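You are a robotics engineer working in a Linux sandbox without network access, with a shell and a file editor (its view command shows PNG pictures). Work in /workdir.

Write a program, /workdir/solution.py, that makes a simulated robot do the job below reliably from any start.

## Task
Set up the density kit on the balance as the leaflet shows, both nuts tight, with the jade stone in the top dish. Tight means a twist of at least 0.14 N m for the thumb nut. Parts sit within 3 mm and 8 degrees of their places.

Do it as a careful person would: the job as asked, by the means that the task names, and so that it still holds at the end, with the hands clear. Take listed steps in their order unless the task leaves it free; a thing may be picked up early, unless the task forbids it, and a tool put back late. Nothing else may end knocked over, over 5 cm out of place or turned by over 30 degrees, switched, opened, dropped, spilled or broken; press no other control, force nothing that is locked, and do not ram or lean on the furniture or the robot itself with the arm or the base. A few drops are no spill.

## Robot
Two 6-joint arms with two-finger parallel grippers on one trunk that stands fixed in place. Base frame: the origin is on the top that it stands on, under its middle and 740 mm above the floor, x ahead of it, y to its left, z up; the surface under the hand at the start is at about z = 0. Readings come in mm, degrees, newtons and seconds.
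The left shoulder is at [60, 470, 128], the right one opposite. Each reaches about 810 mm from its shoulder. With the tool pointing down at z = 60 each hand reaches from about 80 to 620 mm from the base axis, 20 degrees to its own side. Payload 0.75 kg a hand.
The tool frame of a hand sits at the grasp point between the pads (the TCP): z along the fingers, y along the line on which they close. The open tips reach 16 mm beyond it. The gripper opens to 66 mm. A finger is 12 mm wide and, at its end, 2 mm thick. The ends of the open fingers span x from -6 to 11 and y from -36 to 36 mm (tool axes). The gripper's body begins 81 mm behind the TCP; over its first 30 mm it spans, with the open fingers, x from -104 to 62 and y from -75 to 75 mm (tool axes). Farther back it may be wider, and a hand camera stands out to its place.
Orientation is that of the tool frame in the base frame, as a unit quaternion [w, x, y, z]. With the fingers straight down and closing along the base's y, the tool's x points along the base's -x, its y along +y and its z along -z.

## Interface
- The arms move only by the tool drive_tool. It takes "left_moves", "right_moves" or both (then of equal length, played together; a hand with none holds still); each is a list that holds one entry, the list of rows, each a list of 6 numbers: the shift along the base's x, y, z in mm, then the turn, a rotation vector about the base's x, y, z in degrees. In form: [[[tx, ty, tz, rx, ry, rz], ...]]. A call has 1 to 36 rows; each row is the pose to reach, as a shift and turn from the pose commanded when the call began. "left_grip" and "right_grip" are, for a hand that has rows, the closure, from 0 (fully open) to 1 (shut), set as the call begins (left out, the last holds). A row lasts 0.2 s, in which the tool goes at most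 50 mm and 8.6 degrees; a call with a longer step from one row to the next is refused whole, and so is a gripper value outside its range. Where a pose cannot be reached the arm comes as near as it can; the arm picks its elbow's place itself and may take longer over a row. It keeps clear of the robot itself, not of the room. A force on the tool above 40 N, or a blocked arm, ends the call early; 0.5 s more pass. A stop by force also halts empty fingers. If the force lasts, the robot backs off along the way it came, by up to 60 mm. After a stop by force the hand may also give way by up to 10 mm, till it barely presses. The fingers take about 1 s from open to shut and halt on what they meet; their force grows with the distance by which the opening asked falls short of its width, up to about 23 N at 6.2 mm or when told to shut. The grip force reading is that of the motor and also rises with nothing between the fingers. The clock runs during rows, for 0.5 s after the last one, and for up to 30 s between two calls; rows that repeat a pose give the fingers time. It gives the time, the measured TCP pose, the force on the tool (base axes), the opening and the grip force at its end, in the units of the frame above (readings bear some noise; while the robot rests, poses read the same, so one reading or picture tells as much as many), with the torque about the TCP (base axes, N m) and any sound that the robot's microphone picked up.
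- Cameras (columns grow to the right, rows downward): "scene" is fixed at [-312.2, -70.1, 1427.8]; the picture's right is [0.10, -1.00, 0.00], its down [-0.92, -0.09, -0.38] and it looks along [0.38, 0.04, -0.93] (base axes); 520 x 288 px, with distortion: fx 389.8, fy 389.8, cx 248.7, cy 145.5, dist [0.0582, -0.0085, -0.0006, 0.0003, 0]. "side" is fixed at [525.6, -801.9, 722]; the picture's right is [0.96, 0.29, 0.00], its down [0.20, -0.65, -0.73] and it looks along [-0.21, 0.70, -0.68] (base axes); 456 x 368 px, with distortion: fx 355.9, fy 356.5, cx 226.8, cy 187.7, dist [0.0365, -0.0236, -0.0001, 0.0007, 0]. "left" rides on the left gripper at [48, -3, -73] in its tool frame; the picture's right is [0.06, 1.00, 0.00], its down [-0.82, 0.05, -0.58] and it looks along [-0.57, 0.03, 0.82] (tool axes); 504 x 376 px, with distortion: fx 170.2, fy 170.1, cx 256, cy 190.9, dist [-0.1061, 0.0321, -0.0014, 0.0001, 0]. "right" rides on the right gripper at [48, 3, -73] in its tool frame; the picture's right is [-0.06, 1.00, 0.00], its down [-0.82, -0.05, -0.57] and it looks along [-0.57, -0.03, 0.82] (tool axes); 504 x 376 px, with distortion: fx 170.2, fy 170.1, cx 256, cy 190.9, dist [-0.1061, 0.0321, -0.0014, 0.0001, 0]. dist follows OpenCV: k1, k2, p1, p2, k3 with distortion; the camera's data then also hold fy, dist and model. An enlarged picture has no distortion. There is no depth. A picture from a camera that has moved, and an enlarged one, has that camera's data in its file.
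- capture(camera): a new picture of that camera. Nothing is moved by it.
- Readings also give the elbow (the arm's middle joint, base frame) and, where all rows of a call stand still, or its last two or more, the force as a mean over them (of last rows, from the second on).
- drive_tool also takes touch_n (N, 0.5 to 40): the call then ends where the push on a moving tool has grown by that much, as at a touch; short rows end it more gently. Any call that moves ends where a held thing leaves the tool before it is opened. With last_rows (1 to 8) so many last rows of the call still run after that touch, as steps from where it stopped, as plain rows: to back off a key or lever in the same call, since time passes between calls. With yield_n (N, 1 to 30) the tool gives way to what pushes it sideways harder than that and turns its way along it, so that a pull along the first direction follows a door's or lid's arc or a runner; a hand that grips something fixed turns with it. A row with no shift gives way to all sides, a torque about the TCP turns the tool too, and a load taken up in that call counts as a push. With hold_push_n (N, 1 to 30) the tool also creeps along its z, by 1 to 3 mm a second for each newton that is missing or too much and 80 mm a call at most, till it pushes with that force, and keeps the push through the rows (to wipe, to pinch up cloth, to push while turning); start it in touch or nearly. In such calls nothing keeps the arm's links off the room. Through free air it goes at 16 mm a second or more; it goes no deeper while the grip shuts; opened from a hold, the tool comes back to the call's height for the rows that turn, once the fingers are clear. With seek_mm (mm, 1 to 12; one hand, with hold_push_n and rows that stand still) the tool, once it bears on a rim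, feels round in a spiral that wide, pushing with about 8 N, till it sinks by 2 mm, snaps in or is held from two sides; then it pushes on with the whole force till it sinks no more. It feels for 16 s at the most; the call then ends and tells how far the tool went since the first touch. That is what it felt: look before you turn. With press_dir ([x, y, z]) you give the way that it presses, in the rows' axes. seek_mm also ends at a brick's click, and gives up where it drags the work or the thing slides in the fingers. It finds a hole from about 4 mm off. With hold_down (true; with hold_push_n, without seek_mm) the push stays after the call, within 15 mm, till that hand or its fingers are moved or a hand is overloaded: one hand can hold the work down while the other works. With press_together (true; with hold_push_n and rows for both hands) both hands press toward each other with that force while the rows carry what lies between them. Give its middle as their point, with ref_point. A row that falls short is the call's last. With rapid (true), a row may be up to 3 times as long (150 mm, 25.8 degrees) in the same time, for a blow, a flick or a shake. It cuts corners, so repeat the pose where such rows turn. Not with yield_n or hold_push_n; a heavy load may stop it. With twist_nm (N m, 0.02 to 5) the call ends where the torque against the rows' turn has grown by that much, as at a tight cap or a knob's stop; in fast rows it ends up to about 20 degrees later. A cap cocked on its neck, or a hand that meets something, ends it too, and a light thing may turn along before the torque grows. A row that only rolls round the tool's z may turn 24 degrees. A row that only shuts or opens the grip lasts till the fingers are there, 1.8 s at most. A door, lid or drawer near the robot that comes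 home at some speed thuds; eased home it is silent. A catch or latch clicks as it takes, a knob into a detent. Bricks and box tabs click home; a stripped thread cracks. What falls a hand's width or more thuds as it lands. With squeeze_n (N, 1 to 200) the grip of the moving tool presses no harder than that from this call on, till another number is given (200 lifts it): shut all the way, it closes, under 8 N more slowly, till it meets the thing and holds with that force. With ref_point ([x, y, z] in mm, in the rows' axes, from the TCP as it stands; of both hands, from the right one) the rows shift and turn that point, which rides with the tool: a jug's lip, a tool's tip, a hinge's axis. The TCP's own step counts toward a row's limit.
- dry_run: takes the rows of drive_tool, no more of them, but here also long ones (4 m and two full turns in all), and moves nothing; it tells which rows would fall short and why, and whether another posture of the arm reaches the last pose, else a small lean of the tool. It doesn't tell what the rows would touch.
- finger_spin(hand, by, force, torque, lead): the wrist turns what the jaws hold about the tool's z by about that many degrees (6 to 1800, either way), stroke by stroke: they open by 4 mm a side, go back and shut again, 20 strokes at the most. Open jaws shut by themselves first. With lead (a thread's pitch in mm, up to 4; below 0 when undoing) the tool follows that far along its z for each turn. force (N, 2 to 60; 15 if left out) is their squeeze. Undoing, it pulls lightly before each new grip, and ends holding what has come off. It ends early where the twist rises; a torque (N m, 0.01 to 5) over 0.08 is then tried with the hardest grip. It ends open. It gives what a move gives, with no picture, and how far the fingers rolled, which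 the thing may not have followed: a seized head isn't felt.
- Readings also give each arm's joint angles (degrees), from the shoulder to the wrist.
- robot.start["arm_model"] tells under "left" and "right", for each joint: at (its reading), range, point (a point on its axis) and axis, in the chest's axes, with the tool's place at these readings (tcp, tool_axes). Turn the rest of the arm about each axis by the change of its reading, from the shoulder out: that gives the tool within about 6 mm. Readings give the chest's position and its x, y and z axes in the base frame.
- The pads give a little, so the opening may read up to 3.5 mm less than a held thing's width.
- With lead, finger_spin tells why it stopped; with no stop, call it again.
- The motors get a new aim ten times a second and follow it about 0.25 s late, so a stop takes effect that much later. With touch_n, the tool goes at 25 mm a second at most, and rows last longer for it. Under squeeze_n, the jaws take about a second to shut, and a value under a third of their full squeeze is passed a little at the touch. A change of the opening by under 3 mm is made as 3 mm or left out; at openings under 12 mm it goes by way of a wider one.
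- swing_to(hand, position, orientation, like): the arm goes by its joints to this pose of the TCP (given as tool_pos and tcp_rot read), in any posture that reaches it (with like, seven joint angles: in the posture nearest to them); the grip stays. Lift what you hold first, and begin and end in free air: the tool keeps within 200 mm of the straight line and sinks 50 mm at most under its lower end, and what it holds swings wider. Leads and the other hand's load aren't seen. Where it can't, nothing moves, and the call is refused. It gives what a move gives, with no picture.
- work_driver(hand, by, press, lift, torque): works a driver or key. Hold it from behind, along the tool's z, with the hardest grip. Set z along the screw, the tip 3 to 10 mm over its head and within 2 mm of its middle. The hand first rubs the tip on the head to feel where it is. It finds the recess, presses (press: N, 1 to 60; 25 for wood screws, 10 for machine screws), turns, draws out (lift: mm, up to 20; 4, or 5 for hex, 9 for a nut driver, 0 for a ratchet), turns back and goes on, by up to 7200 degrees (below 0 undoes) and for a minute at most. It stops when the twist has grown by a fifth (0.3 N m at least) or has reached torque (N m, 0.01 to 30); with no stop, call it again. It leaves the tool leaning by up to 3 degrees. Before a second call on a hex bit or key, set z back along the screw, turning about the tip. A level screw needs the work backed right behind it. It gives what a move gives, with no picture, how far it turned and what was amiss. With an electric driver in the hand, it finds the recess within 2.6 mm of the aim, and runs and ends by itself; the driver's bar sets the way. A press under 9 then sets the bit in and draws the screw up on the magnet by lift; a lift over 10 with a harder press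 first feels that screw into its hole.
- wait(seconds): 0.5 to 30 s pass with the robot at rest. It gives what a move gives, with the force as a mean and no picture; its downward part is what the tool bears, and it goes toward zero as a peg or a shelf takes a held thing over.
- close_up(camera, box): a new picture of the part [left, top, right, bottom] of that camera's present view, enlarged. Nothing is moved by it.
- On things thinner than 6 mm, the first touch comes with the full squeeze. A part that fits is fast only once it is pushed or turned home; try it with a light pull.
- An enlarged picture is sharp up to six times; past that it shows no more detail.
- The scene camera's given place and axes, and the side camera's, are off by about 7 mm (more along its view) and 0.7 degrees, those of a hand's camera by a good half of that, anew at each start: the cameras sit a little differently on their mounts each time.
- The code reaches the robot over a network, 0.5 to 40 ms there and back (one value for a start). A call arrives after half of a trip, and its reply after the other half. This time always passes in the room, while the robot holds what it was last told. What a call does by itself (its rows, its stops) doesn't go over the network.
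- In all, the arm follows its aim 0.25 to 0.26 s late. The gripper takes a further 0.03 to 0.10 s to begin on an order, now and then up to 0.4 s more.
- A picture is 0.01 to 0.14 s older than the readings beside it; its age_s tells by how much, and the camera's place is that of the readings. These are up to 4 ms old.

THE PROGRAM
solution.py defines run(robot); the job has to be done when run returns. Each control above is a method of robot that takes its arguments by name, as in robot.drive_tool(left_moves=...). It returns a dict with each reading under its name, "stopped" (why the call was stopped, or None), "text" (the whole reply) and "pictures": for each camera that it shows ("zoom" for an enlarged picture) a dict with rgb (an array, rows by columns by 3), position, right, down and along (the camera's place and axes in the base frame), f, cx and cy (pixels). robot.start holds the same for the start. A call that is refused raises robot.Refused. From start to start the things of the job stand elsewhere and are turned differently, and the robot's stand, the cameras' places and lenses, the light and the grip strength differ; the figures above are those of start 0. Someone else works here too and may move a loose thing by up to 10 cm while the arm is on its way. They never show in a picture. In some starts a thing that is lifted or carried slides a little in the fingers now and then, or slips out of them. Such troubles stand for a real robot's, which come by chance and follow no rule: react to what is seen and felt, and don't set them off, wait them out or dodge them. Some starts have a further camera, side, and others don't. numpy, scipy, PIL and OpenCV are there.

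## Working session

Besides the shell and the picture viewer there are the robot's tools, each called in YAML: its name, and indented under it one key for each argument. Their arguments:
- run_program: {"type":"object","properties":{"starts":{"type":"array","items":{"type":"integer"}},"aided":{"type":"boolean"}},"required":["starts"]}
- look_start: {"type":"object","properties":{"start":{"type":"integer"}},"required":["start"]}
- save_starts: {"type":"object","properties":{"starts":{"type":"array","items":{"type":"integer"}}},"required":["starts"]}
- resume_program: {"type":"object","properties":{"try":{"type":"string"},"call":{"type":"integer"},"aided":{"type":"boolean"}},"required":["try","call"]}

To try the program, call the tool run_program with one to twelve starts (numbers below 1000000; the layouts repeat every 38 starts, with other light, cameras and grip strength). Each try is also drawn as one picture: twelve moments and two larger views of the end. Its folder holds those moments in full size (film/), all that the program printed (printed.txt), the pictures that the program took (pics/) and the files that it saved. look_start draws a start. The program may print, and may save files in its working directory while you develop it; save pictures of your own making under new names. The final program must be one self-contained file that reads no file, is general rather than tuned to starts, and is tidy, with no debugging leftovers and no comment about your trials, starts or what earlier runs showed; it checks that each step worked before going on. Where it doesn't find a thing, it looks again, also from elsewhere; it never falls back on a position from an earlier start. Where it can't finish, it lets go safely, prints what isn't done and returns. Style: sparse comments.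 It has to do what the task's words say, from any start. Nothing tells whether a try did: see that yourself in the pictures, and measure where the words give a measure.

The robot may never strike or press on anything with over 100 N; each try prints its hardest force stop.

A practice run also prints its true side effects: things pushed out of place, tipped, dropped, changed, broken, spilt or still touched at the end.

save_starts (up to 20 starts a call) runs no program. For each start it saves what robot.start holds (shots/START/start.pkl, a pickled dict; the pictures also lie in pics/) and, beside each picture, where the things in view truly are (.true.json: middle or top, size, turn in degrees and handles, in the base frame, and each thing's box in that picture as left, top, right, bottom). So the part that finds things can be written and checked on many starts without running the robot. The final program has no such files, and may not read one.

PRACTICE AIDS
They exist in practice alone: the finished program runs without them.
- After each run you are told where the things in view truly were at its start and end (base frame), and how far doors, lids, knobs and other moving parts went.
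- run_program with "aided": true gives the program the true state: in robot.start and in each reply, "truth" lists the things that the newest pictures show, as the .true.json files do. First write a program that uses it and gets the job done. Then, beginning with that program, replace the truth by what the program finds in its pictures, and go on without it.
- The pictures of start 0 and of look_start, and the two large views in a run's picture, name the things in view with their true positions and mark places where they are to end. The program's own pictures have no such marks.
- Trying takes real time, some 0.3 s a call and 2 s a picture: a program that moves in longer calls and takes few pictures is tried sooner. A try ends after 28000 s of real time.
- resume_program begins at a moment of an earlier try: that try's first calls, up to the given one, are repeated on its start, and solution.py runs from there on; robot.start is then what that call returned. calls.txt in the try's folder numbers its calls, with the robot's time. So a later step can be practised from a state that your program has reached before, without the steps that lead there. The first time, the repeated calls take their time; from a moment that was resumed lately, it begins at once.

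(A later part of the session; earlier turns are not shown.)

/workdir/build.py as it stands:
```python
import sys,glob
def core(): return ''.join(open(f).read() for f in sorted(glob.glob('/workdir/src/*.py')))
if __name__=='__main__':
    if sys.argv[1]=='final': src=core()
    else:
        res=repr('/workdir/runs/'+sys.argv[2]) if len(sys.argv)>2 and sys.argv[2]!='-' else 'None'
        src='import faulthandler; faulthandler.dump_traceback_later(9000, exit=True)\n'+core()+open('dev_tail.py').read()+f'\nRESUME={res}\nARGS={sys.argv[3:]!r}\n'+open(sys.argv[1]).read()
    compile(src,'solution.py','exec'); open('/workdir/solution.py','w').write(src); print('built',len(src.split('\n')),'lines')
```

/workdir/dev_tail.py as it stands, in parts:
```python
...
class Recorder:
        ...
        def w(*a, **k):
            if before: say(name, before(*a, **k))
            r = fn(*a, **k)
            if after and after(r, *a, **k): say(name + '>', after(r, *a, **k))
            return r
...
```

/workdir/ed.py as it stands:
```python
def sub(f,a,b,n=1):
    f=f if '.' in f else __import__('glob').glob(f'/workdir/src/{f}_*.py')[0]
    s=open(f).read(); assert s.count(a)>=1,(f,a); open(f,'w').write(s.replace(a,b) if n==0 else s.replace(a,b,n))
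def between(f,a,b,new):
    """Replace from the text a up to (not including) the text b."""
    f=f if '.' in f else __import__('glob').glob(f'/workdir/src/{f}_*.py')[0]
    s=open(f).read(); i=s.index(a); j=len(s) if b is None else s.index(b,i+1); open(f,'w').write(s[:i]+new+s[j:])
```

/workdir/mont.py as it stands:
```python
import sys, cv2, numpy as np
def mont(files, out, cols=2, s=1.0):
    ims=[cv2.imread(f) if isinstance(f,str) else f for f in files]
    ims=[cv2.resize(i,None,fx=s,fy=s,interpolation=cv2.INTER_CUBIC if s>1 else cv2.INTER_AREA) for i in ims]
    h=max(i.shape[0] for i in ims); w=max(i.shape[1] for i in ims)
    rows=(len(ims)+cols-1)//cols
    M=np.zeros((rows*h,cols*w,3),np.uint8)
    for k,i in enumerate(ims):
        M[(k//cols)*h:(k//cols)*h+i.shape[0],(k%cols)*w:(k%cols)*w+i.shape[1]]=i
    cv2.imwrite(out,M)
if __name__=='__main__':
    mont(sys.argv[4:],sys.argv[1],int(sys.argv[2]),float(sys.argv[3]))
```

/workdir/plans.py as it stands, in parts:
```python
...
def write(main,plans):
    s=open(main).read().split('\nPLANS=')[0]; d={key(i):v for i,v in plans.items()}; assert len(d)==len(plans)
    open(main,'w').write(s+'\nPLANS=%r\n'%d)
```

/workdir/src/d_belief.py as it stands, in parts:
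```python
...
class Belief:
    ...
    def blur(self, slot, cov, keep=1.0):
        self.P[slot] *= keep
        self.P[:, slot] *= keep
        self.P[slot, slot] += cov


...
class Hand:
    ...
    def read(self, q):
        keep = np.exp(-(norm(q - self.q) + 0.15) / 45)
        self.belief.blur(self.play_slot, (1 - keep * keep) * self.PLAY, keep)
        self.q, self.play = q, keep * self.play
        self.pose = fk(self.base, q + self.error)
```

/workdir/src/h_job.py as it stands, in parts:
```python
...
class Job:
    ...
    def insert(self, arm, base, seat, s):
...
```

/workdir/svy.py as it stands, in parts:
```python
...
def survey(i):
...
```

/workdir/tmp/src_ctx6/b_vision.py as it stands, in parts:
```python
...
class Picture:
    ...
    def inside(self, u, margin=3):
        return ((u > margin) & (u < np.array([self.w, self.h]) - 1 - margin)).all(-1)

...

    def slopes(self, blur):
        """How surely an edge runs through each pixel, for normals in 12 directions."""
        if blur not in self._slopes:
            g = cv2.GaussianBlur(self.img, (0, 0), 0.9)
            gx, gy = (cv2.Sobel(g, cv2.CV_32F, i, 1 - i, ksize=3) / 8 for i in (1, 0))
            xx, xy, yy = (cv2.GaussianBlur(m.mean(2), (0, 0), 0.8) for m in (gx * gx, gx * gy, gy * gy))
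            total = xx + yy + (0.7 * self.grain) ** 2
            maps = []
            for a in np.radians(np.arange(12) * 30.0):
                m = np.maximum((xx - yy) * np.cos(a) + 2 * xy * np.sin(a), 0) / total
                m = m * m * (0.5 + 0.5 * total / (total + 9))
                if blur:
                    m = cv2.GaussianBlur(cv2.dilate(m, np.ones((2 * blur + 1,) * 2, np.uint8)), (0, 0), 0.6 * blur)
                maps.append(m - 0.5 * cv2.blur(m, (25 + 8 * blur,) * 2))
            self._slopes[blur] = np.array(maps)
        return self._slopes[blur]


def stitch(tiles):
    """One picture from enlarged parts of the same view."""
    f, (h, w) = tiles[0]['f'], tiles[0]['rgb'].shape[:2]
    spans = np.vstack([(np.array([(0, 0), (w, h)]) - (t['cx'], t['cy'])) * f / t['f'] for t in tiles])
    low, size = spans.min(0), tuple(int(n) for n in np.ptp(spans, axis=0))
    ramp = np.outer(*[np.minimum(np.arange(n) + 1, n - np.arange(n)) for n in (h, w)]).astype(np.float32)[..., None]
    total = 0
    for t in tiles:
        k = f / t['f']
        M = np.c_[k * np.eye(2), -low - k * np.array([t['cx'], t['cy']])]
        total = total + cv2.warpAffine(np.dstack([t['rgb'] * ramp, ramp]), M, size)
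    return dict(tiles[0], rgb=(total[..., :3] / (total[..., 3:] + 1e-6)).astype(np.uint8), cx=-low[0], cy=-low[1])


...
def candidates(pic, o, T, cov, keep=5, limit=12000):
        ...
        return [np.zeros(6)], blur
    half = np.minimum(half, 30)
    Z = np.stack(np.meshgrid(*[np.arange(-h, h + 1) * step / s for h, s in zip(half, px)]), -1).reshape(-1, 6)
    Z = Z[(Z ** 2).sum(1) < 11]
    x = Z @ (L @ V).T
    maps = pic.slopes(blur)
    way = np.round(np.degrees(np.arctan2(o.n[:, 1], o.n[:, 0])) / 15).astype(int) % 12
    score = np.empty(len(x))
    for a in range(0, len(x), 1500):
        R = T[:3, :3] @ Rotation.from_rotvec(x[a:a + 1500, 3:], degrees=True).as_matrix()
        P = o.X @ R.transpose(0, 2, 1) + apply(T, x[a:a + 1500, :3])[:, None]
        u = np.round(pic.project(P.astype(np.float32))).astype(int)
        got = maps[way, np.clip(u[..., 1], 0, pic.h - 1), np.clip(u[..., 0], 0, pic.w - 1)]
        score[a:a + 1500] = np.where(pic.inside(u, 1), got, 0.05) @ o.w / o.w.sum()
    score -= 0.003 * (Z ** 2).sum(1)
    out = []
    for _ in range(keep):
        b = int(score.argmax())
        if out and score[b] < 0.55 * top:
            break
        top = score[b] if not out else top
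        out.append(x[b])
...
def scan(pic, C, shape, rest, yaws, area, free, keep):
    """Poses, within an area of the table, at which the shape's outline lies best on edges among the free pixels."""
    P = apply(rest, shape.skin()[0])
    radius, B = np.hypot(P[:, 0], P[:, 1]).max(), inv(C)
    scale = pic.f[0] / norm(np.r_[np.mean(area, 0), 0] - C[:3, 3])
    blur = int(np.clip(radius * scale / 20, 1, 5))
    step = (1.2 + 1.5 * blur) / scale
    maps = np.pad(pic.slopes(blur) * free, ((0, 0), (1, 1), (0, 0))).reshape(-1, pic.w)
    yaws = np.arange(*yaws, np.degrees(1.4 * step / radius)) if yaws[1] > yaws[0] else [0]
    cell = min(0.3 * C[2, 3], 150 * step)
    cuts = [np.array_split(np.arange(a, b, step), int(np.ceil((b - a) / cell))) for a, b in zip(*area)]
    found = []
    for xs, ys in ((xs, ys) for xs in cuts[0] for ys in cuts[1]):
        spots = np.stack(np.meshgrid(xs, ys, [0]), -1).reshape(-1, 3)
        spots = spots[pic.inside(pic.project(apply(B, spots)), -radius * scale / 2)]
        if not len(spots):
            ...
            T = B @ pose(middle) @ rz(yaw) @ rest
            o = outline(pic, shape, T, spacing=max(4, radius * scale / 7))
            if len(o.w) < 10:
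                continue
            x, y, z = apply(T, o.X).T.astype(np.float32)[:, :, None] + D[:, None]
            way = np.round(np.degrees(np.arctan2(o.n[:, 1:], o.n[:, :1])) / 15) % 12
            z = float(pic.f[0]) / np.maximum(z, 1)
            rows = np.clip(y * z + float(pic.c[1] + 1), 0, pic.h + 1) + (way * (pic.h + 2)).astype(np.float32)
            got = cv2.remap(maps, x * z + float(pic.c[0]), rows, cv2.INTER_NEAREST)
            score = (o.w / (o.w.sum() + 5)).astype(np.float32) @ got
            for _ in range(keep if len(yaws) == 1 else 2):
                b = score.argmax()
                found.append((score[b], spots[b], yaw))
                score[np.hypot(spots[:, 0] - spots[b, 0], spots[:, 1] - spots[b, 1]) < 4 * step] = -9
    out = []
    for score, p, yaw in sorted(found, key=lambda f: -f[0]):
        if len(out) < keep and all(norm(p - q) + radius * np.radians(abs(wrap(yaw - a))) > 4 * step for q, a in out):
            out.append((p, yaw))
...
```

```bash
cd /workdir; cat off.py | head -20; /usr/bin/time -v python3 t_det.py 1 2>&1 | grep -E "Maximum res|^1 " | cut -c1-300; python3 - <<'E'
import resource,subprocess
import numpy, scipy.spatial, scipy.spatial.transform, cv2
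print(resource.getrusage(resource.RUSAGE_SELF).ru_maxrss/1024)
E
python3 - <<'E'
import resource,sys
sys.argv=['t_det.py','1']
exec(open('/workdir/t_det.py').read())
print(resource.getrusage(resource.RUSAGE_SELF).ru_maxrss/1024, Picture(stitch(G['tiles'])).rgb.shape, len(G['tiles']))
E
```

```text
import os; os.environ.setdefault('OMP_NUM_THREADS','1'); os.environ.setdefault('OPENBLAS_NUM_THREADS','1')
import build as _b
exec(compile(_b.core()+open('/workdir/dev_tail.py').read(),'core','exec'))
from mont import mont
from truth import truth
76.9140625
1 18s  bal 0.77 hol 0.71 lea 0.67 col 0.82 fra 0.66 wei 0.73 wei 0.71 bri 0.66 bea 0.63 pos 0.72 bar 0.81 nut 0.61 nut 0.58 dis 0.64 jad 0.82 | false (np.float64(0.49), 'post') leaf [525. -45.]
1189.02734375 (942, 1615, 3) 16
```

```bash
cd /workdir; cat ed.py; cp -r src tmp/src_ctx7a; python3 - <<'E'
from ed import *
between('b','    def slopes(self, blur):','def stitch(tiles):','''    def slopes(self, blur):
        """How surely (in hundredths) an edge runs through each pixel, for normals in 12 directions."""
        if blur not in self._slopes:
            xx = xy = yy = 0
            for k in range(3):
                g = cv2.GaussianBlur(self.img[..., k], (0, 0), 0.9)
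                gx, gy = (cv2.Sobel(g, cv2.CV_32F, i, 1 - i, ksize=3, scale=1 / 8) for i in (1, 0))
                xx, xy, yy = xx + gx * gx, xy + gx * gy, yy + gy * gy
            xx, xy, yy = (cv2.GaussianBlur(m / 3, (0, 0), 0.8) for m in (xx, xy, yy))
            total = xx + yy + (0.7 * self.grain) ** 2
            maps = np.empty((12, self.h, self.w), np.int8)
            for k, a in enumerate(np.radians(np.arange(12, dtype=np.float32) * 30)):
                m = np.maximum((xx - yy) * np.cos(a) + 2 * xy * np.sin(a), 0) / total
                m = m * m * (50 + 50 * total / (total + 9))
                if blur:
                    m = cv2.GaussianBlur(cv2.dilate(m, np.ones((2 * blur + 1,) * 2, np.uint8)), (0, 0), 0.6 * blur)
                maps[k] = np.round(m - 0.5 * cv2.blur(m, (25 + 8 * blur,) * 2))
            self._slopes = dict(list(self._slopes.items())[-2:] + [(blur, maps)])
        return self._slopes[blur]


''')
sub('b',"np.where(pic.inside(u, 1), got, 0.05) @ o.w / o.w.sum()","np.where(pic.inside(u, 1), got, 5) @ o.w / o.w.sum() / 100")
sub('b',"""    maps = np.pad(pic.slopes(blur) * free, ((0, 0), (1, 1), (0, 0))).reshape(-1, pic.w)""","""    maps = np.pad(pic.slopes(blur) * (free > 0), ((0, 0), (1, 1), (0, 0))).reshape(-1, pic.w)""")
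sub('b',"score = (o.w / (o.w.sum() + 5)).astype(np.float32) @ got","score = (o.w / (o.w.sum() + 5) / 100).astype(np.float32) @ got")
sub('b',"""    total = 0
    for t in tiles:
        k = f / t['f']
        M = np.c_[k * np.eye(2), -low - k * np.array([t['cx'], t['cy']])]
        total = total + cv2""","""    total = np.zeros((*size[::-1], 4), np.float32)
    for t in tiles:
        k = f / t['f']
        M = np.c_[k * np.eye(2), -low - k * np.array([t['cx'], t['cy']])]
        total += cv2""")
sub('b',"for a in range(0, len(x), 1500):","for a in range(0, len(x), 500):")
s=open('src/b_vision.py').read().replace('a:a + 1500','a:a + 500'); open('src/b_vision.py','w').write(s)
E
python3 - <<'E'
import resource,sys,tracemalloc
sys.argv=['t_det.py','1','2']
exec(open('/workdir/t_det.py').read())
print(resource.getrusage(resource.RUSAGE_SELF).ru_maxrss/1024)
E
python3 - <<'E'
import resource,sys
sys.path.insert(0,'/workdir')
from svy import *
print(resource.getrusage(resource.RUSAGE_SELF).ru_maxrss/1024)
S=survey(1)
print(resource.getrusage(resource.RUSAGE_SELF).ru_maxrss/1024)
E
```

```text
def sub(f,a,b,n=1):
    f=f if '.' in f else __import__('glob').glob(f'/workdir/src/{f}_*.py')[0]
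    s=open(f).read(); assert s.count(a)>=1,(f,a); open(f,'w').write(s.replace(a,b) if n==0 else s.replace(a,b,n))
def between(f,a,b,new):
    """Replace from the text a up to (not including) the text b."""
    f=f if '.' in f else __import__('glob').glob(f'/workdir/src/{f}_*.py')[0]
    s=open(f).read(); i=s.index(a); j=len(s) if b is None else s.index(b,i+1); open(f,'w').write(s[:i]+new+s[j:])
1 14s  bal 0.77 hol 0.71 lea 0.67 col 0.82 fra 0.66 wei 0.73 wei 0.71 bri 0.66 bea 0.63 pos 0.72 bar 0.81 nut 0.61 nut 0.58 dis 0.64 jad 0.82 | false (np.float64(0.49), 'post') leaf [525. -45.]
2 16s  bal 0.73 hol 0.75 lea 0.62 col 0.81 fra 0.68 wei 0.74 wei 0.72 bri 0.69 bea 0.63 pos 0.62 bar 0.84 nut 0.59 nut 0.57 dis 0.66 jad 0.62 | false (np.float64(0.58), 'post') leaf [-2.  7.  1.]
435.87890625
81.953125
105.95703125
```

```bash
cd /workdir; python3 - <<'E'
from ed import *
between('b','    def slopes(self, blur):','def stitch(tiles):','''    def tensor(self):
        """The picture's gradient at each pixel, as the two parts of its doubled direction, weighed by its strength."""
        sums = np.zeros((3, self.h, self.w), np.float32)
        for k in range(3):
            g = cv2.GaussianBlur(self.img[..., k], (0, 0), 0.9)
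            gx, gy = (cv2.Sobel(g, cv2.CV_32F, i, 1 - i, ksize=3, scale=1 / 8) for i in (1, 0))
            for total, a, b in zip(sums, (gx, gx, gy), (gx, gy, gy)):
                total += cv2.GaussianBlur(a * b / 3, (0, 0), 0.8)
        xx, xy, yy = sums
        total = xx + yy + (0.7 * self.grain) ** 2
        weight = np.sqrt(50 + 50 * total / (total + 9)) / total
        return (xx - yy) * weight, 2 * xy * weight

    def slopes(self, blur):
        """How surely (in hundredths) an edge runs through each pixel, for normals in 12 directions."""
        if blur not in self._slopes:
            self._slopes = dict(list(self._slopes.items())[-2:])
            (c, s), maps = self.tensor(), np.empty((12, self.h, self.w), np.int8)
            for k, a in enumerate(np.radians(np.arange(12) * 30)):
                m = np.maximum(cv2.addWeighted(c, np.cos(a), s, np.sin(a), 0), 0) ** 2
                if blur:
                    m = cv2.GaussianBlur(cv2.dilate(m, np.ones((2 * blur + 1,) * 2, np.uint8)), (0, 0), 0.6 * blur)
                maps[k] = cv2.addWeighted(m, 1, cv2.blur(m, (25 + 8 * blur,) * 2), -0.5, 0, dtype=cv2.CV_8S)
            self._slopes[blur] = maps
        return self._slopes[blur]


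''')
sub('b',"""    maps = np.pad(pic.slopes(blur) * (free > 0), ((0, 0), (1, 1), (0, 0))).reshape(-1, pic.w)""","""    maps = np.pad(pic.slopes(blur), ((0, 0), (1, 1), (0, 0)))
    maps[:, 1:-1] *= free > 0""")
sub('b',"got = cv2.remap(maps, x * z","got = cv2.remap(maps.reshape(-1, pic.w), x * z")
sub('b',"(total[..., :3] / (total[..., 3:] + 1e-6)).astype(np.uint8), cx","rgb, cx")
sub('b',"    return dict(tiles[0], rgb=rgb","    rgb = np.dstack([(total[..., k] / (total[..., 3] + 1e-6)).astype(np.uint8) for k in range(3)])\n    return dict(tiles[0], rgb=rgb")
E
python3 t_mem.py; python3 t_det.py 1 2 | cut -c1-250; grep -h "END clock" runs/014_*/log.txt
```

```text
{'stitch': (76, 0, 124), '__init__': (37, 5, 158), 'scan': (98, 90, 259), 'candidates': (61, 69, 248), 'refine': (6, 88, 248), 'worth': (14, 88, 248)} 345.171875 225.23046875
1 13s  bal 0.77 hol 0.71 lea 0.67 col 0.82 fra 0.66 wei 0.73 wei 0.71 bri 0.66 bea 0.63 pos 0.72 bar 0.81 nut 0.61 nut 0.58 dis 0.64 jad 0.82 | false (np.float64(0.49), 'post') leaf [525. -45.]
2 14s  bal 0.73 hol 0.75 lea 0.62 col 0.81 fra 0.68 wei 0.74 wei 0.72 bri 0.69 bea 0.63 pos 0.62 bar 0.84 nut 0.59 nut 0.57 dis 0.66 jad 0.62 | false (np.float64(0.58), 'post') leaf [-2.  7.  1.]
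 378  1840 END clock 733.1 cpu 123
1356  5148 END clock 2100.7 cpu 216
 368  1618 END clock 697.5 cpu 118
 750  4069 END clock 1619.9 cpu 200
 824  4528 END clock 1788.2 cpu 199
 940  4668 END clock 1841.4 cpu 206
```

```bash
cd /workdir; for s in 0 18 3 4 8 13; do echo "=========== $s"; grep -v "    fit" runs/014_start$s/log.txt | awk '/=== STEP \(6/{p=1} /=== STEP \(7/{p=0} p' | grep -E "^ *[0-9]+ +[0-9]+ " | cut -c1-150 | grep -vE "CHECKPOINT|settle" | head -$([ $s = 0 -o $s = 18 ] && echo 50 || echo 24); done
```

```text
=========== 0
 243  1159 === STEP (6, 'post') clock 465.7
 243  1160 pick right post tilt 1 q [  36.    4.  130.   -1.   46. -157.]
 252  1190 close_on [-0.   -0.94 -0.23 -0.01  0.08  0.07]
 253  1192 close_on> width 6.9
 255  1198 hand_over [441.93  67.95 241.74]
 266  1254 close_on [ 0.63  0.68 -0.4   0.   -0.28  0.36]
 267  1257 close_on> width 7.1
 271  1275 insert left post q [-81.  45.  44.  40.  84. -82.]
 274  1296 see_seat> miss [1.01 2.98] h 39.6 yaw -0.4 tilt 2.3 sd [0.2 0.5 0.4] F [-0.7, 0.2, 0.3]
 275  1299 see_seat> miss [1.22 3.87] h 39.2 yaw -0.3 tilt 2.6 sd [0.1 0.3 0.3] F [-0.7, 0.2, 0.3]
 278  1311 see_seat> miss [0.15 1.12] h 23.3 yaw -0.2 tilt 0.1 sd [0.1 0.3 0.3] F [2.9, -15.2, 1.2]
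 280  1319 see_seat> miss [ 0.78 -0.26] h 16.6 yaw -0.2 tilt 0.3 sd [0.1 0.3 0.3] F [1.9, -7.8, -0.2]
 282  1328 see_seat> miss [-0.66  0.15] h 15.0 yaw 0.0 tilt 0.3 sd [0.1 0.3 0.4] F [2.0, -9.1, -0.2]
 284  1338     CATCH UP post 0.49 -> 0.54 n92 [-0.05  0.42  2.01  1.48  0.09  0.03]
 284  1338 see_seat> miss [-0.35  0.48] h 17.0 yaw 0.1 tilt 1.3 sd [0.2 1.2 1.6] F [2.1, -11.7, 0.8]
 286  1349 see_seat> miss [0.01 0.02] h 17.3 yaw 0.1 tilt 0.2 sd [0.1 1.1 1.4] F [2.4, -11.1, 1.1]
 288  1361 see_seat> miss [ 0.03 -0.4 ] h 12.1 yaw -0.0 tilt 0.2 sd [0.1 1.2 1.3] F [2.5, -14.9, 2.2]
 290  1372 see_seat> miss [ 0.5  -0.64] h 12.5 yaw 0.0 tilt 0.2 sd [0.1 1.2 1.3] F [2.4, -12.8, 1.6]
 290  1372 sink> 12.5
 292  1390 see_seat> miss [ 0.43 -0.86] h 10.5 yaw -0.2 tilt 0.1 sd [0.1 1.3 1.2] F [1.2, -14.5, 1.5]
 294  1411 see_seat> miss [ 0.33 -1.17] h 11.0 yaw 0.1 tilt 0.2 sd [0.1 1.3 1.2] F [1.0, -13.4, 1.4]
 296  1427 see_seat> miss [0.52 1.08] h 6.5 yaw -0.1 tilt 3.6 sd [0.1 0.9 0.4] F [1.9, -12.3, 0.5]
 299  1444 see_seat> miss [ 0.5  -0.55] h 2.7 yaw -0.1 tilt 0.3 sd [0.1 0.9 0.4] F [-0.1, -9.7, 9.3]
 299  1444 sink> 2.7
 301  1459 see_seat> miss [ 0.16 -1.09] h 2.8 yaw -0.1 tilt 0.1 sd [0.1 1.1 0.4] F [0.6, -13.7, 2.8]
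 303  1477 see_seat> miss [ 0.02 -0.77] h 2.6 yaw 0.1 tilt 0.5 sd [0.1 1.2 0.4] F [1.5, -14.2, 3.3]
 305  1493 see_seat> miss [ 0.34 -0.6 ] h 2.8 yaw -0.3 tilt 0.3 sd [0.1 1.3 0.4] F [0.9, -12.8, 3.7]
 307  1509 see_seat> miss [0.41 0.1 ] h 5.3 yaw 0.0 tilt 0.4 sd [0.1 1.3 0.5] F [0.3, -11.7, 4.3]
 309  1526 see_seat> miss [ 0.01 -0.15] h 3.9 yaw 0.3 tilt 0.5 sd [0.1 1.4 0.5] F [-0.5, -4.7, -0.8]
 311  1545 see_seat> miss [-0.38 -0.16] h 4.3 yaw 0.2 tilt 0.5 sd [0.1 1.4 0.5] F [1.5, -14.4, 4.6]
 313  1562 see_seat> miss [-0.02 -0.04] h 4.2 yaw -0.1 tilt 0.5 sd [0.1 1.4 0.5] F [-0.7, -12.3, 4.1]
 315  1580 see_seat> miss [ 0.18 -0.07] h 4.6 yaw -0.1 tilt 0.7 sd [0.1 1.4 0.5] F [-0.2, -12.4, 4.5]
 317  1596 see_seat> miss [-0.11 -0.05] h 4.0 yaw -0.1 tilt 0.3 sd [0.1 0.9 0.4] F [0.2, -12.8, 3.2]
 319  1611 see_seat> miss [0.45 0.17] h 4.8 yaw -0.3 tilt 0.3 sd [0.1 1.1 0.4] F [-0.2, -12.9, 3.9]
 321  1627 see_seat> miss [-0.14  0.33] h 4.7 yaw 0.1 tilt 0.5 sd [0.1 1.2 0.4] F [-0.7, -6.8, 0.5]
 323  1641 see_seat> miss [-0.13  0.49] h 6.1 yaw 0.0 tilt 0.5 sd [0.1 1.3 0.4] F [0.4, -12.7, 4.8]
 325  1657 see_seat> miss [-0.25  0.84] h 7.3 yaw 0.1 tilt 0.8 sd [0.1 1.3 0.4] F [1.4, -9.7, 2.0]
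 327  1674 see_seat> miss [-0.3   0.46] h 5.9 yaw -0.0 tilt 0.9 sd [0.1 1.3 0.4] F [1.1, -12.9, 5.1]
 329  1687 see_seat> miss [-0.3   0.45] h 5.5 yaw 0.0 tilt 0.4 sd [0.1 1.4 0.4] F [0.5, -12.8, 4.5]
 331  1702 see_seat> miss [-0.52  0.27] h 4.4 yaw 0.3 tilt 0.7 sd [0.1 1.4 0.4] F [0.7, -13.3, 3.6]
 333  1715 see_seat> miss [0.08 0.23] h 5.0 yaw -0.2 tilt 0.3 sd [0.1 1.4 0.5] F [-0.1, -13.3, 3.7]
 335  1726 TROUBLE Trouble('the post does not go in') insert<mount<advance
 335  1726 stow post
 335  1726 put_down [390. 210.   0.]
 337  1739     CATCH UP post 0.53 -> 0.59 n116 [ 0.07  3.69 -0.92  1.92 -0.07 -0.25]
 342  1754 === STEP (6, 'post') clock 673.0
 342  1755 pick left post tilt 40 q [-52.   7. 122.  57.  38. -95.]
 346  1761 lose post
 346  1761 TROUBLE Trouble('the post is not where it was') still_there<pick<fetch<mount<advance
 348  1765 === STEP (6, 'post') clock 679.9
=========== 18
 237  1008 === STEP (6, 'post') clock 476.7
 237  1009 pick left post tilt 16 q [-52.  49.  55. -11.  64.  43.]
 241  1027     CATCH UP post 0.68 -> 0.73 n112 [ 4.42 -0.48  1.27 -0.    1.44  1.53]
 246  1039 close_on [-0.02 -0.24  0.43 -0.13 -0.19  0.25]
 247  1041 close_on> width 6.9
 249  1047 hand_over [293.23 112.96 235.52]
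 258  1078 close_on [-0.45  0.01 -0.33 -0.21 -0.24 -0.1 ]
 259  1081 close_on> width 6.9
 263  1096 insert right post q [69.  9. 95. -9. 74. 72.]
 265  1109     CATCH UP post 0.39 -> 0.49 n63 [ 0.13 -4.95 -0.14 -5.66 -0.1  -0.36]
 265  1109 see_seat> miss [ 0.45 -4.83] h 39.5 yaw -0.1 tilt 5.3 sd [0.3 0.4 0.6] F [2.8, 7.7, 1.7]
 266  1113     CATCH UP post 0.45 -> 0.49 n73 [-0.09  2.44  0.48  2.44 -0.01 -0.14]
 266  1113 see_seat> miss [ 0.6  -2.47] h 39.5 yaw -0.4 tilt 3.0 sd [0.2 0.7 1.7] F [2.8, 7.7, 1.7]
 269  1126 see_seat> miss [0.58 0.45] h 18.4 yaw 0.1 tilt 1.1 sd [0.1 0.7 1.6] F [0.1, 1.4, 2.3]
 271  1137     CATCH UP post 0.51 -> 0.61 n67 [ 0.79 -0.78  2.27 -0.29 -0.74 -0.1 ]
 271  1137 see_seat> miss [-0.89 -0.24] h 18.7 yaw 0.0 tilt 0.6 sd [0.2 0.8 2. ] F [-0.3, 1.2, 15.8]
 273  1153 see_seat> miss [-2.25  1.68] h 20.3 yaw 0.0 tilt 0.5 sd [0.1 0.8 1.8] F [0.1, 1.7, 20.6]
 275  1168 see_seat> miss [ 0.98 -0.44] h 19.0 yaw -0.1 tilt 0.2 sd [0.1 0.7 1.7] F [0.0, 2.1, 3.1]
 277  1184     CATCH UP post 0.44 -> 0.49 n60 [-0.48 -1.66  0.24 -1.72  0.46  0.02]
 277  1184 see_seat> miss [ 0.51 -2.81] h 11.7 yaw -0.1 tilt 1.9 sd [0.2 1.6 2.6] F [0.7, 1.4, 3.0]
 279  1198 see_seat> miss [1.32 0.6 ] h 21.5 yaw 0.3 tilt 0.5 sd [0.2 0.9 2. ] F [-1.7, -1.5, 6.1]
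 281  1213     CATCH UP post 0.32 -> 0.55 n70 [ 1.57 -2.51  0.19 -2.6  -1.56  0.15]
 281  1213 see_seat> miss [-0.02  0.93] h 21.3 yaw 0.2 tilt 1.8 sd [0.2 1.1 2.2] F [0.0, -0.4, 19.6]
 283  1228 see_seat> miss [-2.09  1.46] h 21.6 yaw 0.0 tilt 0.8 sd [0.2 1.  1.9] F [-0.8, 0.7, 19.3]
 285  1245     CATCH UP post 0.39 -> 0.46 n55 [-1.04  0.84 -1.81  2.03  1.13 -0.48]
 285  1245 see_seat> miss [-0.8  -0.24] h 18.1 yaw -0.6 tilt 2.3 sd [0.3 0.4 0.5] F [-1.1, -0.3, 6.9]
 287  1258 see_seat> miss [ 0.49 -0.98] h 10.2 yaw 0.1 tilt 0.4 sd [0.2 0.8 0.5] F [0.8, 1.5, 2.4]
 290  1275 see_seat> miss [-0.47 -0.87] h 3.5 yaw 0.2 tilt 0.6 sd [0.2 0.8 0.5] F [-3.2, 2.4, 18.4]
 290  1275 sink> 3.5
 292  1292 see_seat> miss [-0.36 -0.98] h 3.5 yaw 0.1 tilt 0.6 sd [0.1 1.  0.5] F [-1.5, 1.5, 16.1]
 294  1309 see_seat> miss [-0.17 -1.08] h 3.5 yaw 0.3 tilt 0.3 sd [0.1 1.1 0.5] F [-3.0, 2.5, 17.4]
 296  1327 see_seat> miss [-0.27 -1.13] h 3.5 yaw 0.2 tilt 0.6 sd [0.1 1.1 0.5] F [-2.5, 0.9, 17.8]
 298  1344 see_seat> miss [-0.34 -0.94] h 3.4 yaw 0.0 tilt 0.4 sd [0.1 1.2 0.5] F [-3.6, 0.7, 16.8]
 300  1361 see_seat> miss [-0.39 -1.04] h 3.3 yaw -0.1 tilt 0.3 sd [0.1 1.2 0.5] F [-2.5, 1.3, 17.4]
 302  1378 see_seat> miss [-0.32 -1.02] h 3.3 yaw -0.0 tilt 0.4 sd [0.1 1.2 0.5] F [-3.6, 0.8, 16.5]
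 304  1391     CATCH UP post 0.43 -> 0.48 n60 [-0.56 -2.06  0.15 -2.05  0.49 -0.02]
 304  1391 see_seat> miss [ 0.1 -2.5] h 3.5 yaw -0.1 tilt 2.7 sd [0.2 2.  2.1] F [-2.9, 0.0, 12.1]
 306  1406 see_seat> miss [-0.67  1.31] h 3.4 yaw 0.2 tilt 4.4 sd [0.2 1.2 0.6] F [-5.6, 0.9, 16.8]
 308  1419 see_seat> miss [-0.62 -0.47] h 3.5 yaw 0.2 tilt 0.8 sd [0.2 1.1 0.5] F [-4.2, 1.8, 17.8]
 310  1436 see_seat> miss [ 0.17 -0.99] h 3.5 yaw -0.2 tilt 0.8 sd [0.2 1.1 0.5] F [-4.0, 2.7, 14.4]
 312  1454 see_seat> miss [ 0.35 -1.06] h 3.6 yaw 0.1 tilt 1.0 sd [0.1 1.2 0.5] F [-3.2, 0.4, 12.7]
 314  1470 see_seat> miss [-0.29 -0.86] h 3.3 yaw 0.1 tilt 0.7 sd [0.1 1.2 0.5] F [-4.4, 1.4, 15.9]
 316  1486 see_seat> miss [-0.32 -0.75] h 3.2 yaw 0.1 tilt 0.6 sd [0.1 1.2 0.5] F [-5.0, 3.1, 16.3]
 318  1501 see_seat> miss [-0.31 -0.49] h 3.6 yaw 0.2 tilt 0.7 sd [0.1 1.3 0.5] F [-4.9, 1.8, 16.3]
 320  1514 see_seat> miss [-0.44  0.24] h 3.8 yaw -0.0 tilt 0.5 sd [0.1 1.3 0.5] F [-5.7, 0.8, 17.3]
 322  1530 see_seat> miss [-0.18 -0.16] h 3.3 yaw -0.0 tilt 0.8 sd [0.1 1.3 0.5] F [-6.1, 1.9, 16.5]
 324  1539 TROUBLE Trouble('the post does not go in') insert<mount<advance
 324  1539 stow post
 325  1540 put_down [ 240. -330.    0.]
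 327  1549     CATCH UP post 0.46 -> 0.53 n98 [-0.4   2.44  0.59  2.15  0.34  0.16]
=========== 3
 247  1011 === STEP (6, 'post') clock 486.0
 247  1012 pick left post tilt 1 q [-83.  25.  96.   0.  58. -28.]
 256  1040 close_on [ 0.52 -0.51  0.06  0.09  0.09 -0.03]
 257  1042 close_on> width 7.0
 259  1047 hand_over [187.48 106.15 230.65]
 264  1067     CATCH UP post 0.53 -> 0.61 n134 [-1.27 -0.61 -1.39  0.71 -2.26  0.64]
 269  1083 close_on [-0.01 -0.57  1.05  0.41  0.18 -0.11]
 270  1086 close_on> width 6.7
 274  1101 insert right post q [ 47.  11.  94.  15.  61. -46.]
 276  1118 see_seat> miss [-1.97 -1.18] h 36.6 yaw -0.0 tilt 0.3 sd [0.2 0.4 0.5] F [-6.0, -5.0, -0.8]
 277  1122 see_seat> miss [-1.81 -0.96] h 36.8 yaw -0.1 tilt 0.2 sd [0.2 0.3 0.4] F [-6.0, -5.0, -0.8]
 280  1133 see_seat> miss [-0.52 -0.09] h 18.1 yaw -0.0 tilt 0.2 sd [0.1 0.3 0.4] F [0.5, -0.5, 2.7]
 282  1141 see_seat> miss [-0.15  0.18] h 10.9 yaw 0.1 tilt 0.1 sd [0.1 0.8 0.4] F [0.9, 0.4, 2.5]
 285  1158 see_seat> miss [0.43 0.38] h -0.0 yaw 0.1 tilt 0.0 sd [0.1 0.8 0.4] F [0.0, -0.2, 8.9]
 285  1158 sink> -0.0
 289  1173 see_kit> frame [ 0.15 -0.19 -0.15 -0.2   0.12  0.83]
 289  1174 confirm> post [ 0.1  0.  -0.2 -0.4  0.2  0.1]
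=========== 4
 263  1182 === STEP (6, 'post') clock 521.3
 272  1191 pick right post tilt 1 q [ 32.  -2. 137.   2.  45.  91.]
 281  1217 close_on [ 0.34  0.26  0.05  0.   -0.22  0.12]
 282  1220 close_on> width 6.9
 284  1226 put_down [150.    90.     3.86]
 292  1263 pick left post tilt 1 q [-76.  21. 103.   0.  55. -16.]
 302  1293 close_on [ 0.6  -0.19  0.16  0.14  0.02  0.17]
 303  1296 close_on> width 6.7
 305  1300 hand_over [201.58 117.44 230.65]
 314  1327 close_on [ 1.04  0.11 -0.45 -0.01  0.12  0.05]
 315  1330 close_on> width 6.7
 319  1344 insert right post q [ 47.  18.  84.  17.  66. -54.]
 321  1359 see_seat> miss [-1.58  0.24] h 37.5 yaw 0.0 tilt 0.2 sd [0.2 0.4 0.5] F [0.8, 0.8, 3.5]
 322  1362 see_seat> miss [-1.75  0.4 ] h 36.6 yaw -0.0 tilt 0.4 sd [0.2 0.3 0.4] F [0.8, 0.8, 3.5]
 325  1375 see_seat> miss [-0.19  0.54] h 19.5 yaw -0.3 tilt 0.3 sd [0.1 0.2 0.4] F [1.6, 1.1, 3.2]
 327  1387 see_seat> miss [-0.13  1.  ] h 12.4 yaw 0.4 tilt 0.4 sd [0.1 0.8 0.4] F [1.8, 1.5, 2.9]
 330  1405 see_seat> miss [0.32 0.42] h 0.9 yaw 0.2 tilt 0.1 sd [0.1 0.8 0.4] F [0.7, -0.1, 7.7]
 330  1405 sink> 0.9
 334  1420 see_kit> frame [ 0.04 -0.21 -1.32  0.39  0.14 -2.09]
 334  1420 confirm> post [ 0.   0.  -0.1 -0.5 -0.1  0.2]
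=========== 8
 337  1178 === STEP (6, 'post') clock 568.0
 378  1205 pick right post tilt 24 q [ 59.  -4. 145. -20.  58. -34.]
 387  1230 close_on [ 0.59 -0.48 -0.58  0.19 -0.2   0.08]
 388  1232 close_on> width 6.9
 390  1239     CATCH UP post 0.80 -> 0.87 n78 [-3.08  0.07  1.44  0.14  5.28  0.04]
 390  1239 put_down [ 210.   -270.      3.83]
 397  1264 pick right post tilt 1 q [ 50.  -0. 135.  -1.  44.  35.]
 405  1282 close_on [-0.15  0.42 -0.2  -0.25 -0.14  0.09]
 406  1284 close_on> width 6.9
 408  1290 hand_over [250.32  76.5  218.92]
 414  1322     CATCH UP post 0.61 -> 0.71 n130 [ 0.85  2.06 -2.92  0.06 -2.52 -0.35]
 420  1342 close_on [ 0.45  0.12 -0.59 -0.34 -0.21 -0.  ]
 421  1345 close_on> width 6.9
 426  1362 insert left post q [-56.  35.  58. -14.  59.  27.]
 428  1371 see_seat> miss [-0.03 -1.11] h 37.7 yaw -0.0 tilt 0.5 sd [0.2 0.4 0.4] F [-6.5, 10.0, 0.8]
 429  1374 see_seat> miss [-0.04 -1.02] h 37.6 yaw -0.1 tilt 0.3 sd [0.1 0.2 0.4] F [-6.5, 10.0, 0.8]
 432  1387 see_seat> miss [ 0.76 -0.46] h 19.2 yaw 0.1 tilt 0.1 sd [0.1 0.2 0.4] F [-1.0, 1.9, 1.0]
 434  1397 see_seat> miss [ 0.2  -0.07] h 11.2 yaw 0.1 tilt 0.5 sd [0.1 0.8 0.4] F [0.5, -3.5, 2.9]
 437  1410 see_seat> miss [-0.29  0.76] h 0.0 yaw 0.1 tilt 0.4 sd [0.1 0.7 0.4] F [3.0, -4.7, 11.4]
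 437  1410 sink> 0.0
 441  1423 see_kit> frame [-0.13 -0.19 -0.26  0.02 -0.03 -1.04]
 441  1424 confirm> post [-0.   0.  -0.1 -0.5 -0.3  0.1]
=========== 13
 373  1402 === STEP (6, 'post') clock 601.0
 374  1406 pick right post tilt 1 q [ 46.  -4. 140.   1.  44. -48.]
 377  1418     CATCH UP post 0.68 -> 0.72 n155 [ 1.4  -1.47  0.87  0.41  1.22  1.  ]
 382  1428 close_on [-0.35 -0.38  0.52 -0.1   0.04  0.02]
 383  1431 close_on> width 7.1
 385  1437 hand_over [255.52  81.57 223.07]
 388  1451     CATCH UP post 0.72 -> 0.77 n79 [-2.28  0.28 -0.47  0.15 -0.05  0.09]
 395  1476 close_on [-0.17  0.63  0.36  0.24  0.17 -0.04]
 396  1479 close_on> width 6.9
 401  1498 insert left post q [-77.  39.  56.  40.  75. -81.]
 404  1513     CATCH UP post 0.47 -> 0.52 n60 [ 0.31  3.54 -0.98  3.72 -0.17  0.02]
 404  1513 see_seat> miss [-0.7   5.24] h 36.3 yaw 0.0 tilt 4.4 sd [0.3 0.5 0.5] F [-2.5, 11.4, -0.4]
 405  1517 see_seat> miss [-0.58  5.13] h 36.2 yaw -0.1 tilt 4.6 sd [0.2 0.3 0.4] F [-2.5, 11.4, -0.4]
 408  1528 see_seat> miss [-1.12 -0.97] h 18.0 yaw -0.1 tilt 0.4 sd [0.1 0.3 0.4] F [-0.3, 1.6, 2.0]
 410  1539 see_seat> miss [0.07 0.36] h 8.6 yaw 0.1 tilt 0.3 sd [0.1 0.8 0.4] F [0.9, -5.2, 1.9]
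 413  1558 see_seat> miss [0.43 0.52] h 0.8 yaw -0.2 tilt 0.5 sd [0.1 0.8 0.4] F [-0.8, -4.5, 10.1]
 413  1558 sink> 0.8
 417  1576 see_kit> frame [ 0.05 -0.18 -0.86  0.14 -0.04 -0.01]
 417  1576 confirm> post [ 0.  -0.  -0.  -0.1  0.2 -0.1]
```

```bash
cd /workdir; cat v.py; python3 v.py 014_start18 266,271,281,285,290,302 3 0.75; cp tmp/a.png tmp/b.png; python3 v.py 014_start0 275,282,284,299,321,333 3 0.75
```

```text
import sys,glob
from mont import mont
run=sys.argv[1]; fs=sorted(glob.glob(f'runs/{run}/v/*.jpg')); sel=[]
for a in sys.argv[2].split(','):
    lo,hi=(a.split('-')*2)[:2]; sel+=[f for f in fs if int(lo)<=int(f[-8:-4])<=int(hi)]
mont(sel,'tmp/a.png',int(sys.argv[3]) if len(sys.argv)>3 else 4,float(sys.argv[4]) if len(sys.argv)>4 else .62)
```

View /workdir/tmp/b.png

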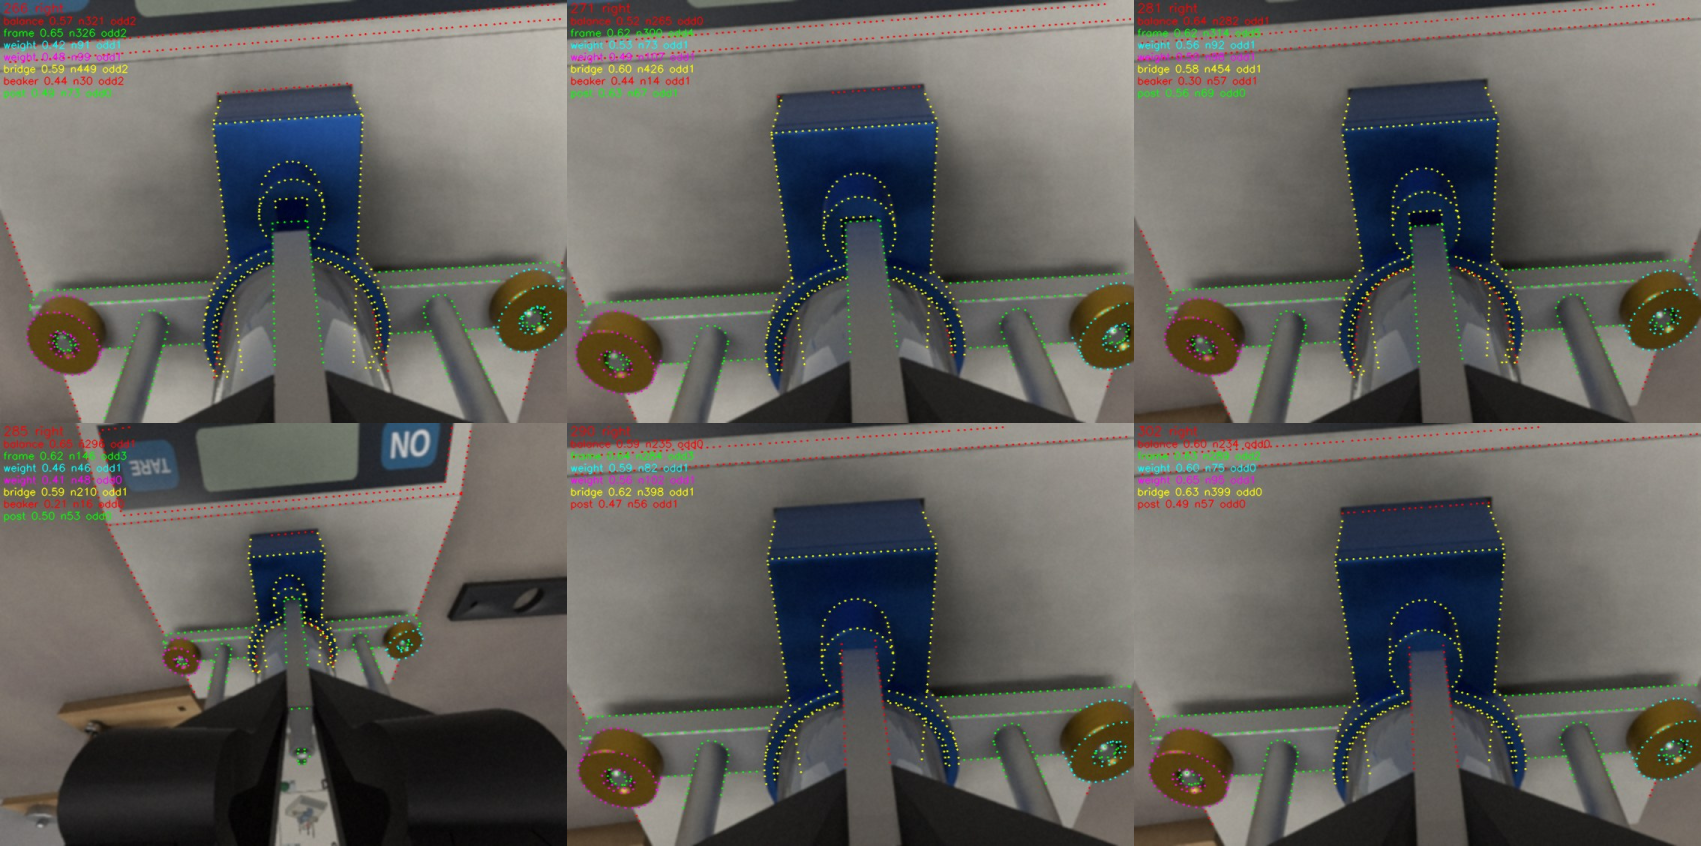

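View /workdir/tmp/a.png

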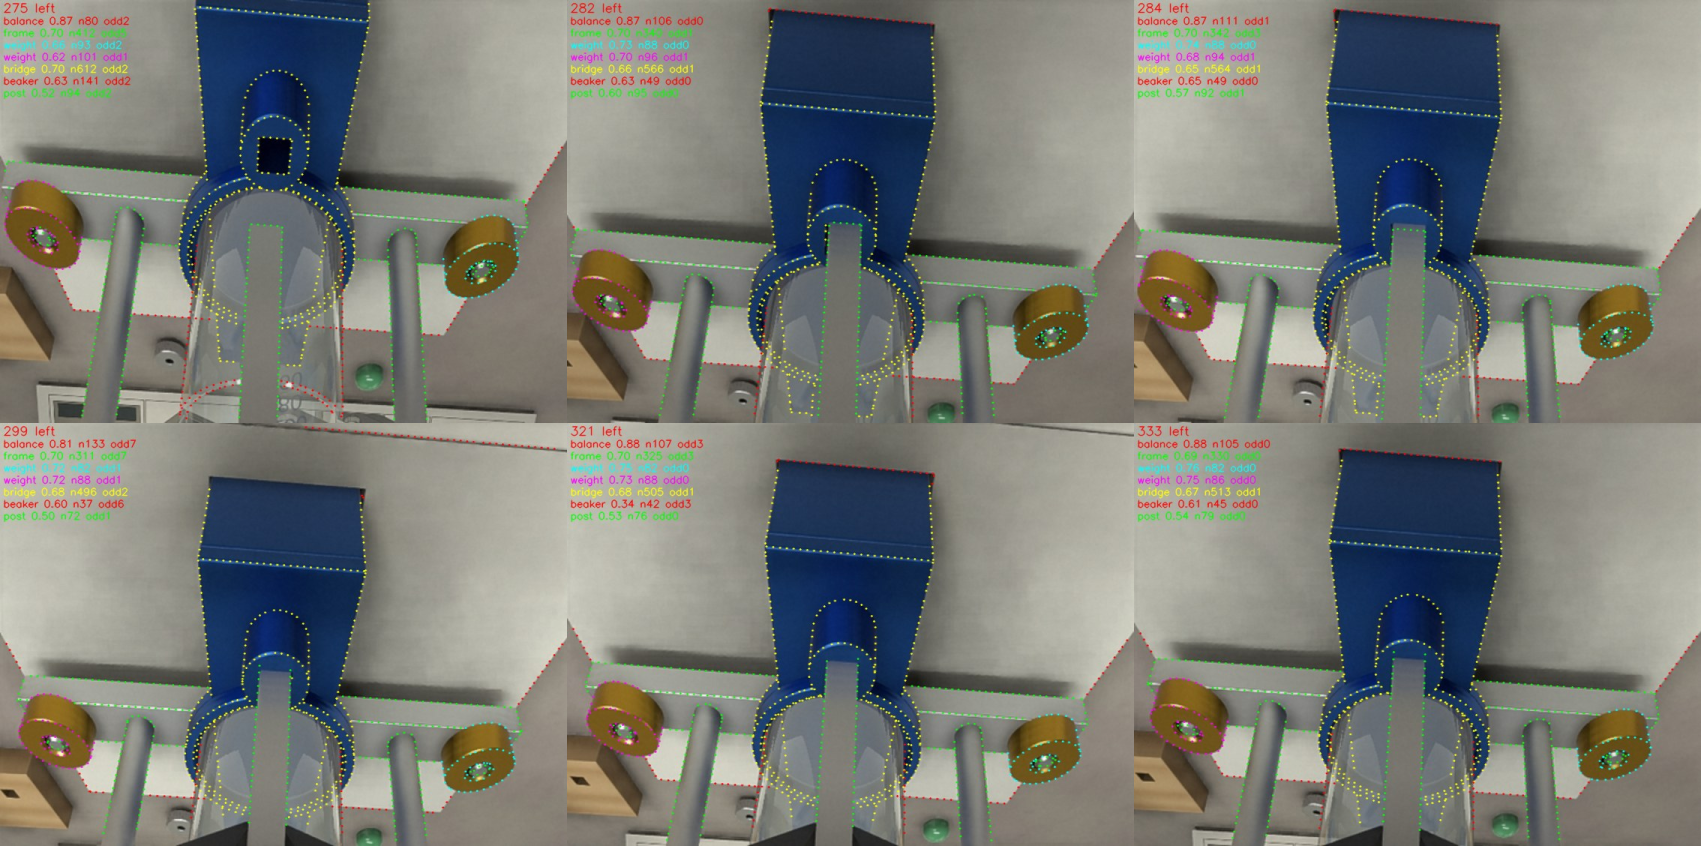

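```bash
cd /workdir; cat recs.py; python3 - <<'E'
import cv2,numpy as np
out=[]
for run,n in (('014_start18',285),('014_start18',265),('014_start0',274),('014_start0',296),('014_start3',276),('014_start13',404)):
    im=cv2.imread(f'/workdir/runs/{run}/v/{n:04d}.jpg'); out.append(cv2.resize(im[150:520,280:500],None,fx=1.3,fy=1.3,interpolation=cv2.INTER_CUBIC))
cv2.imwrite('/workdir/tmp/a.png',np.hstack(out))
E
```

```text
"""Pictures of a dev run with the fits made in them."""
import json,glob,pickle,os,numpy as np,cv2
_ix={}
def index(run):
    if run not in _ix:
        _ix[run]=[(f,json.load(open(f))) for f in sorted(glob.glob(f'/workdir/runs/{run}/pics/*.json'),key=lambda f:int(os.path.basename(f).split('_')[0])) if 'true' not in f]
    return _ix[run]
def load(run,n,Picture):
    st=pickle.load(open(f'/workdir/runs/{run}/m/{n:04d}.pkl','rb')); c=st['cam']
    fs=[(abs(int(os.path.basename(f).split('_')[0])-n),f,j) for f,j in index(run) if abs(j['f']-c['f'])+abs(j['cx']-c['cx'])+abs(j['cy']-c['cy'])<.3]
    fs=[(np.linalg.norm(np.array(j['position'])-st['C'][:3,3])//40,d,f,j) for d,f,j in fs]
    _,_,f,j=min(fs,key=lambda x:x[:3]); d=dict(j); d['rgb']=cv2.imread(f[:-5]+'.png')[:,:,::-1]
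    st['pic']=Picture(d); st['file']=f; return st
```

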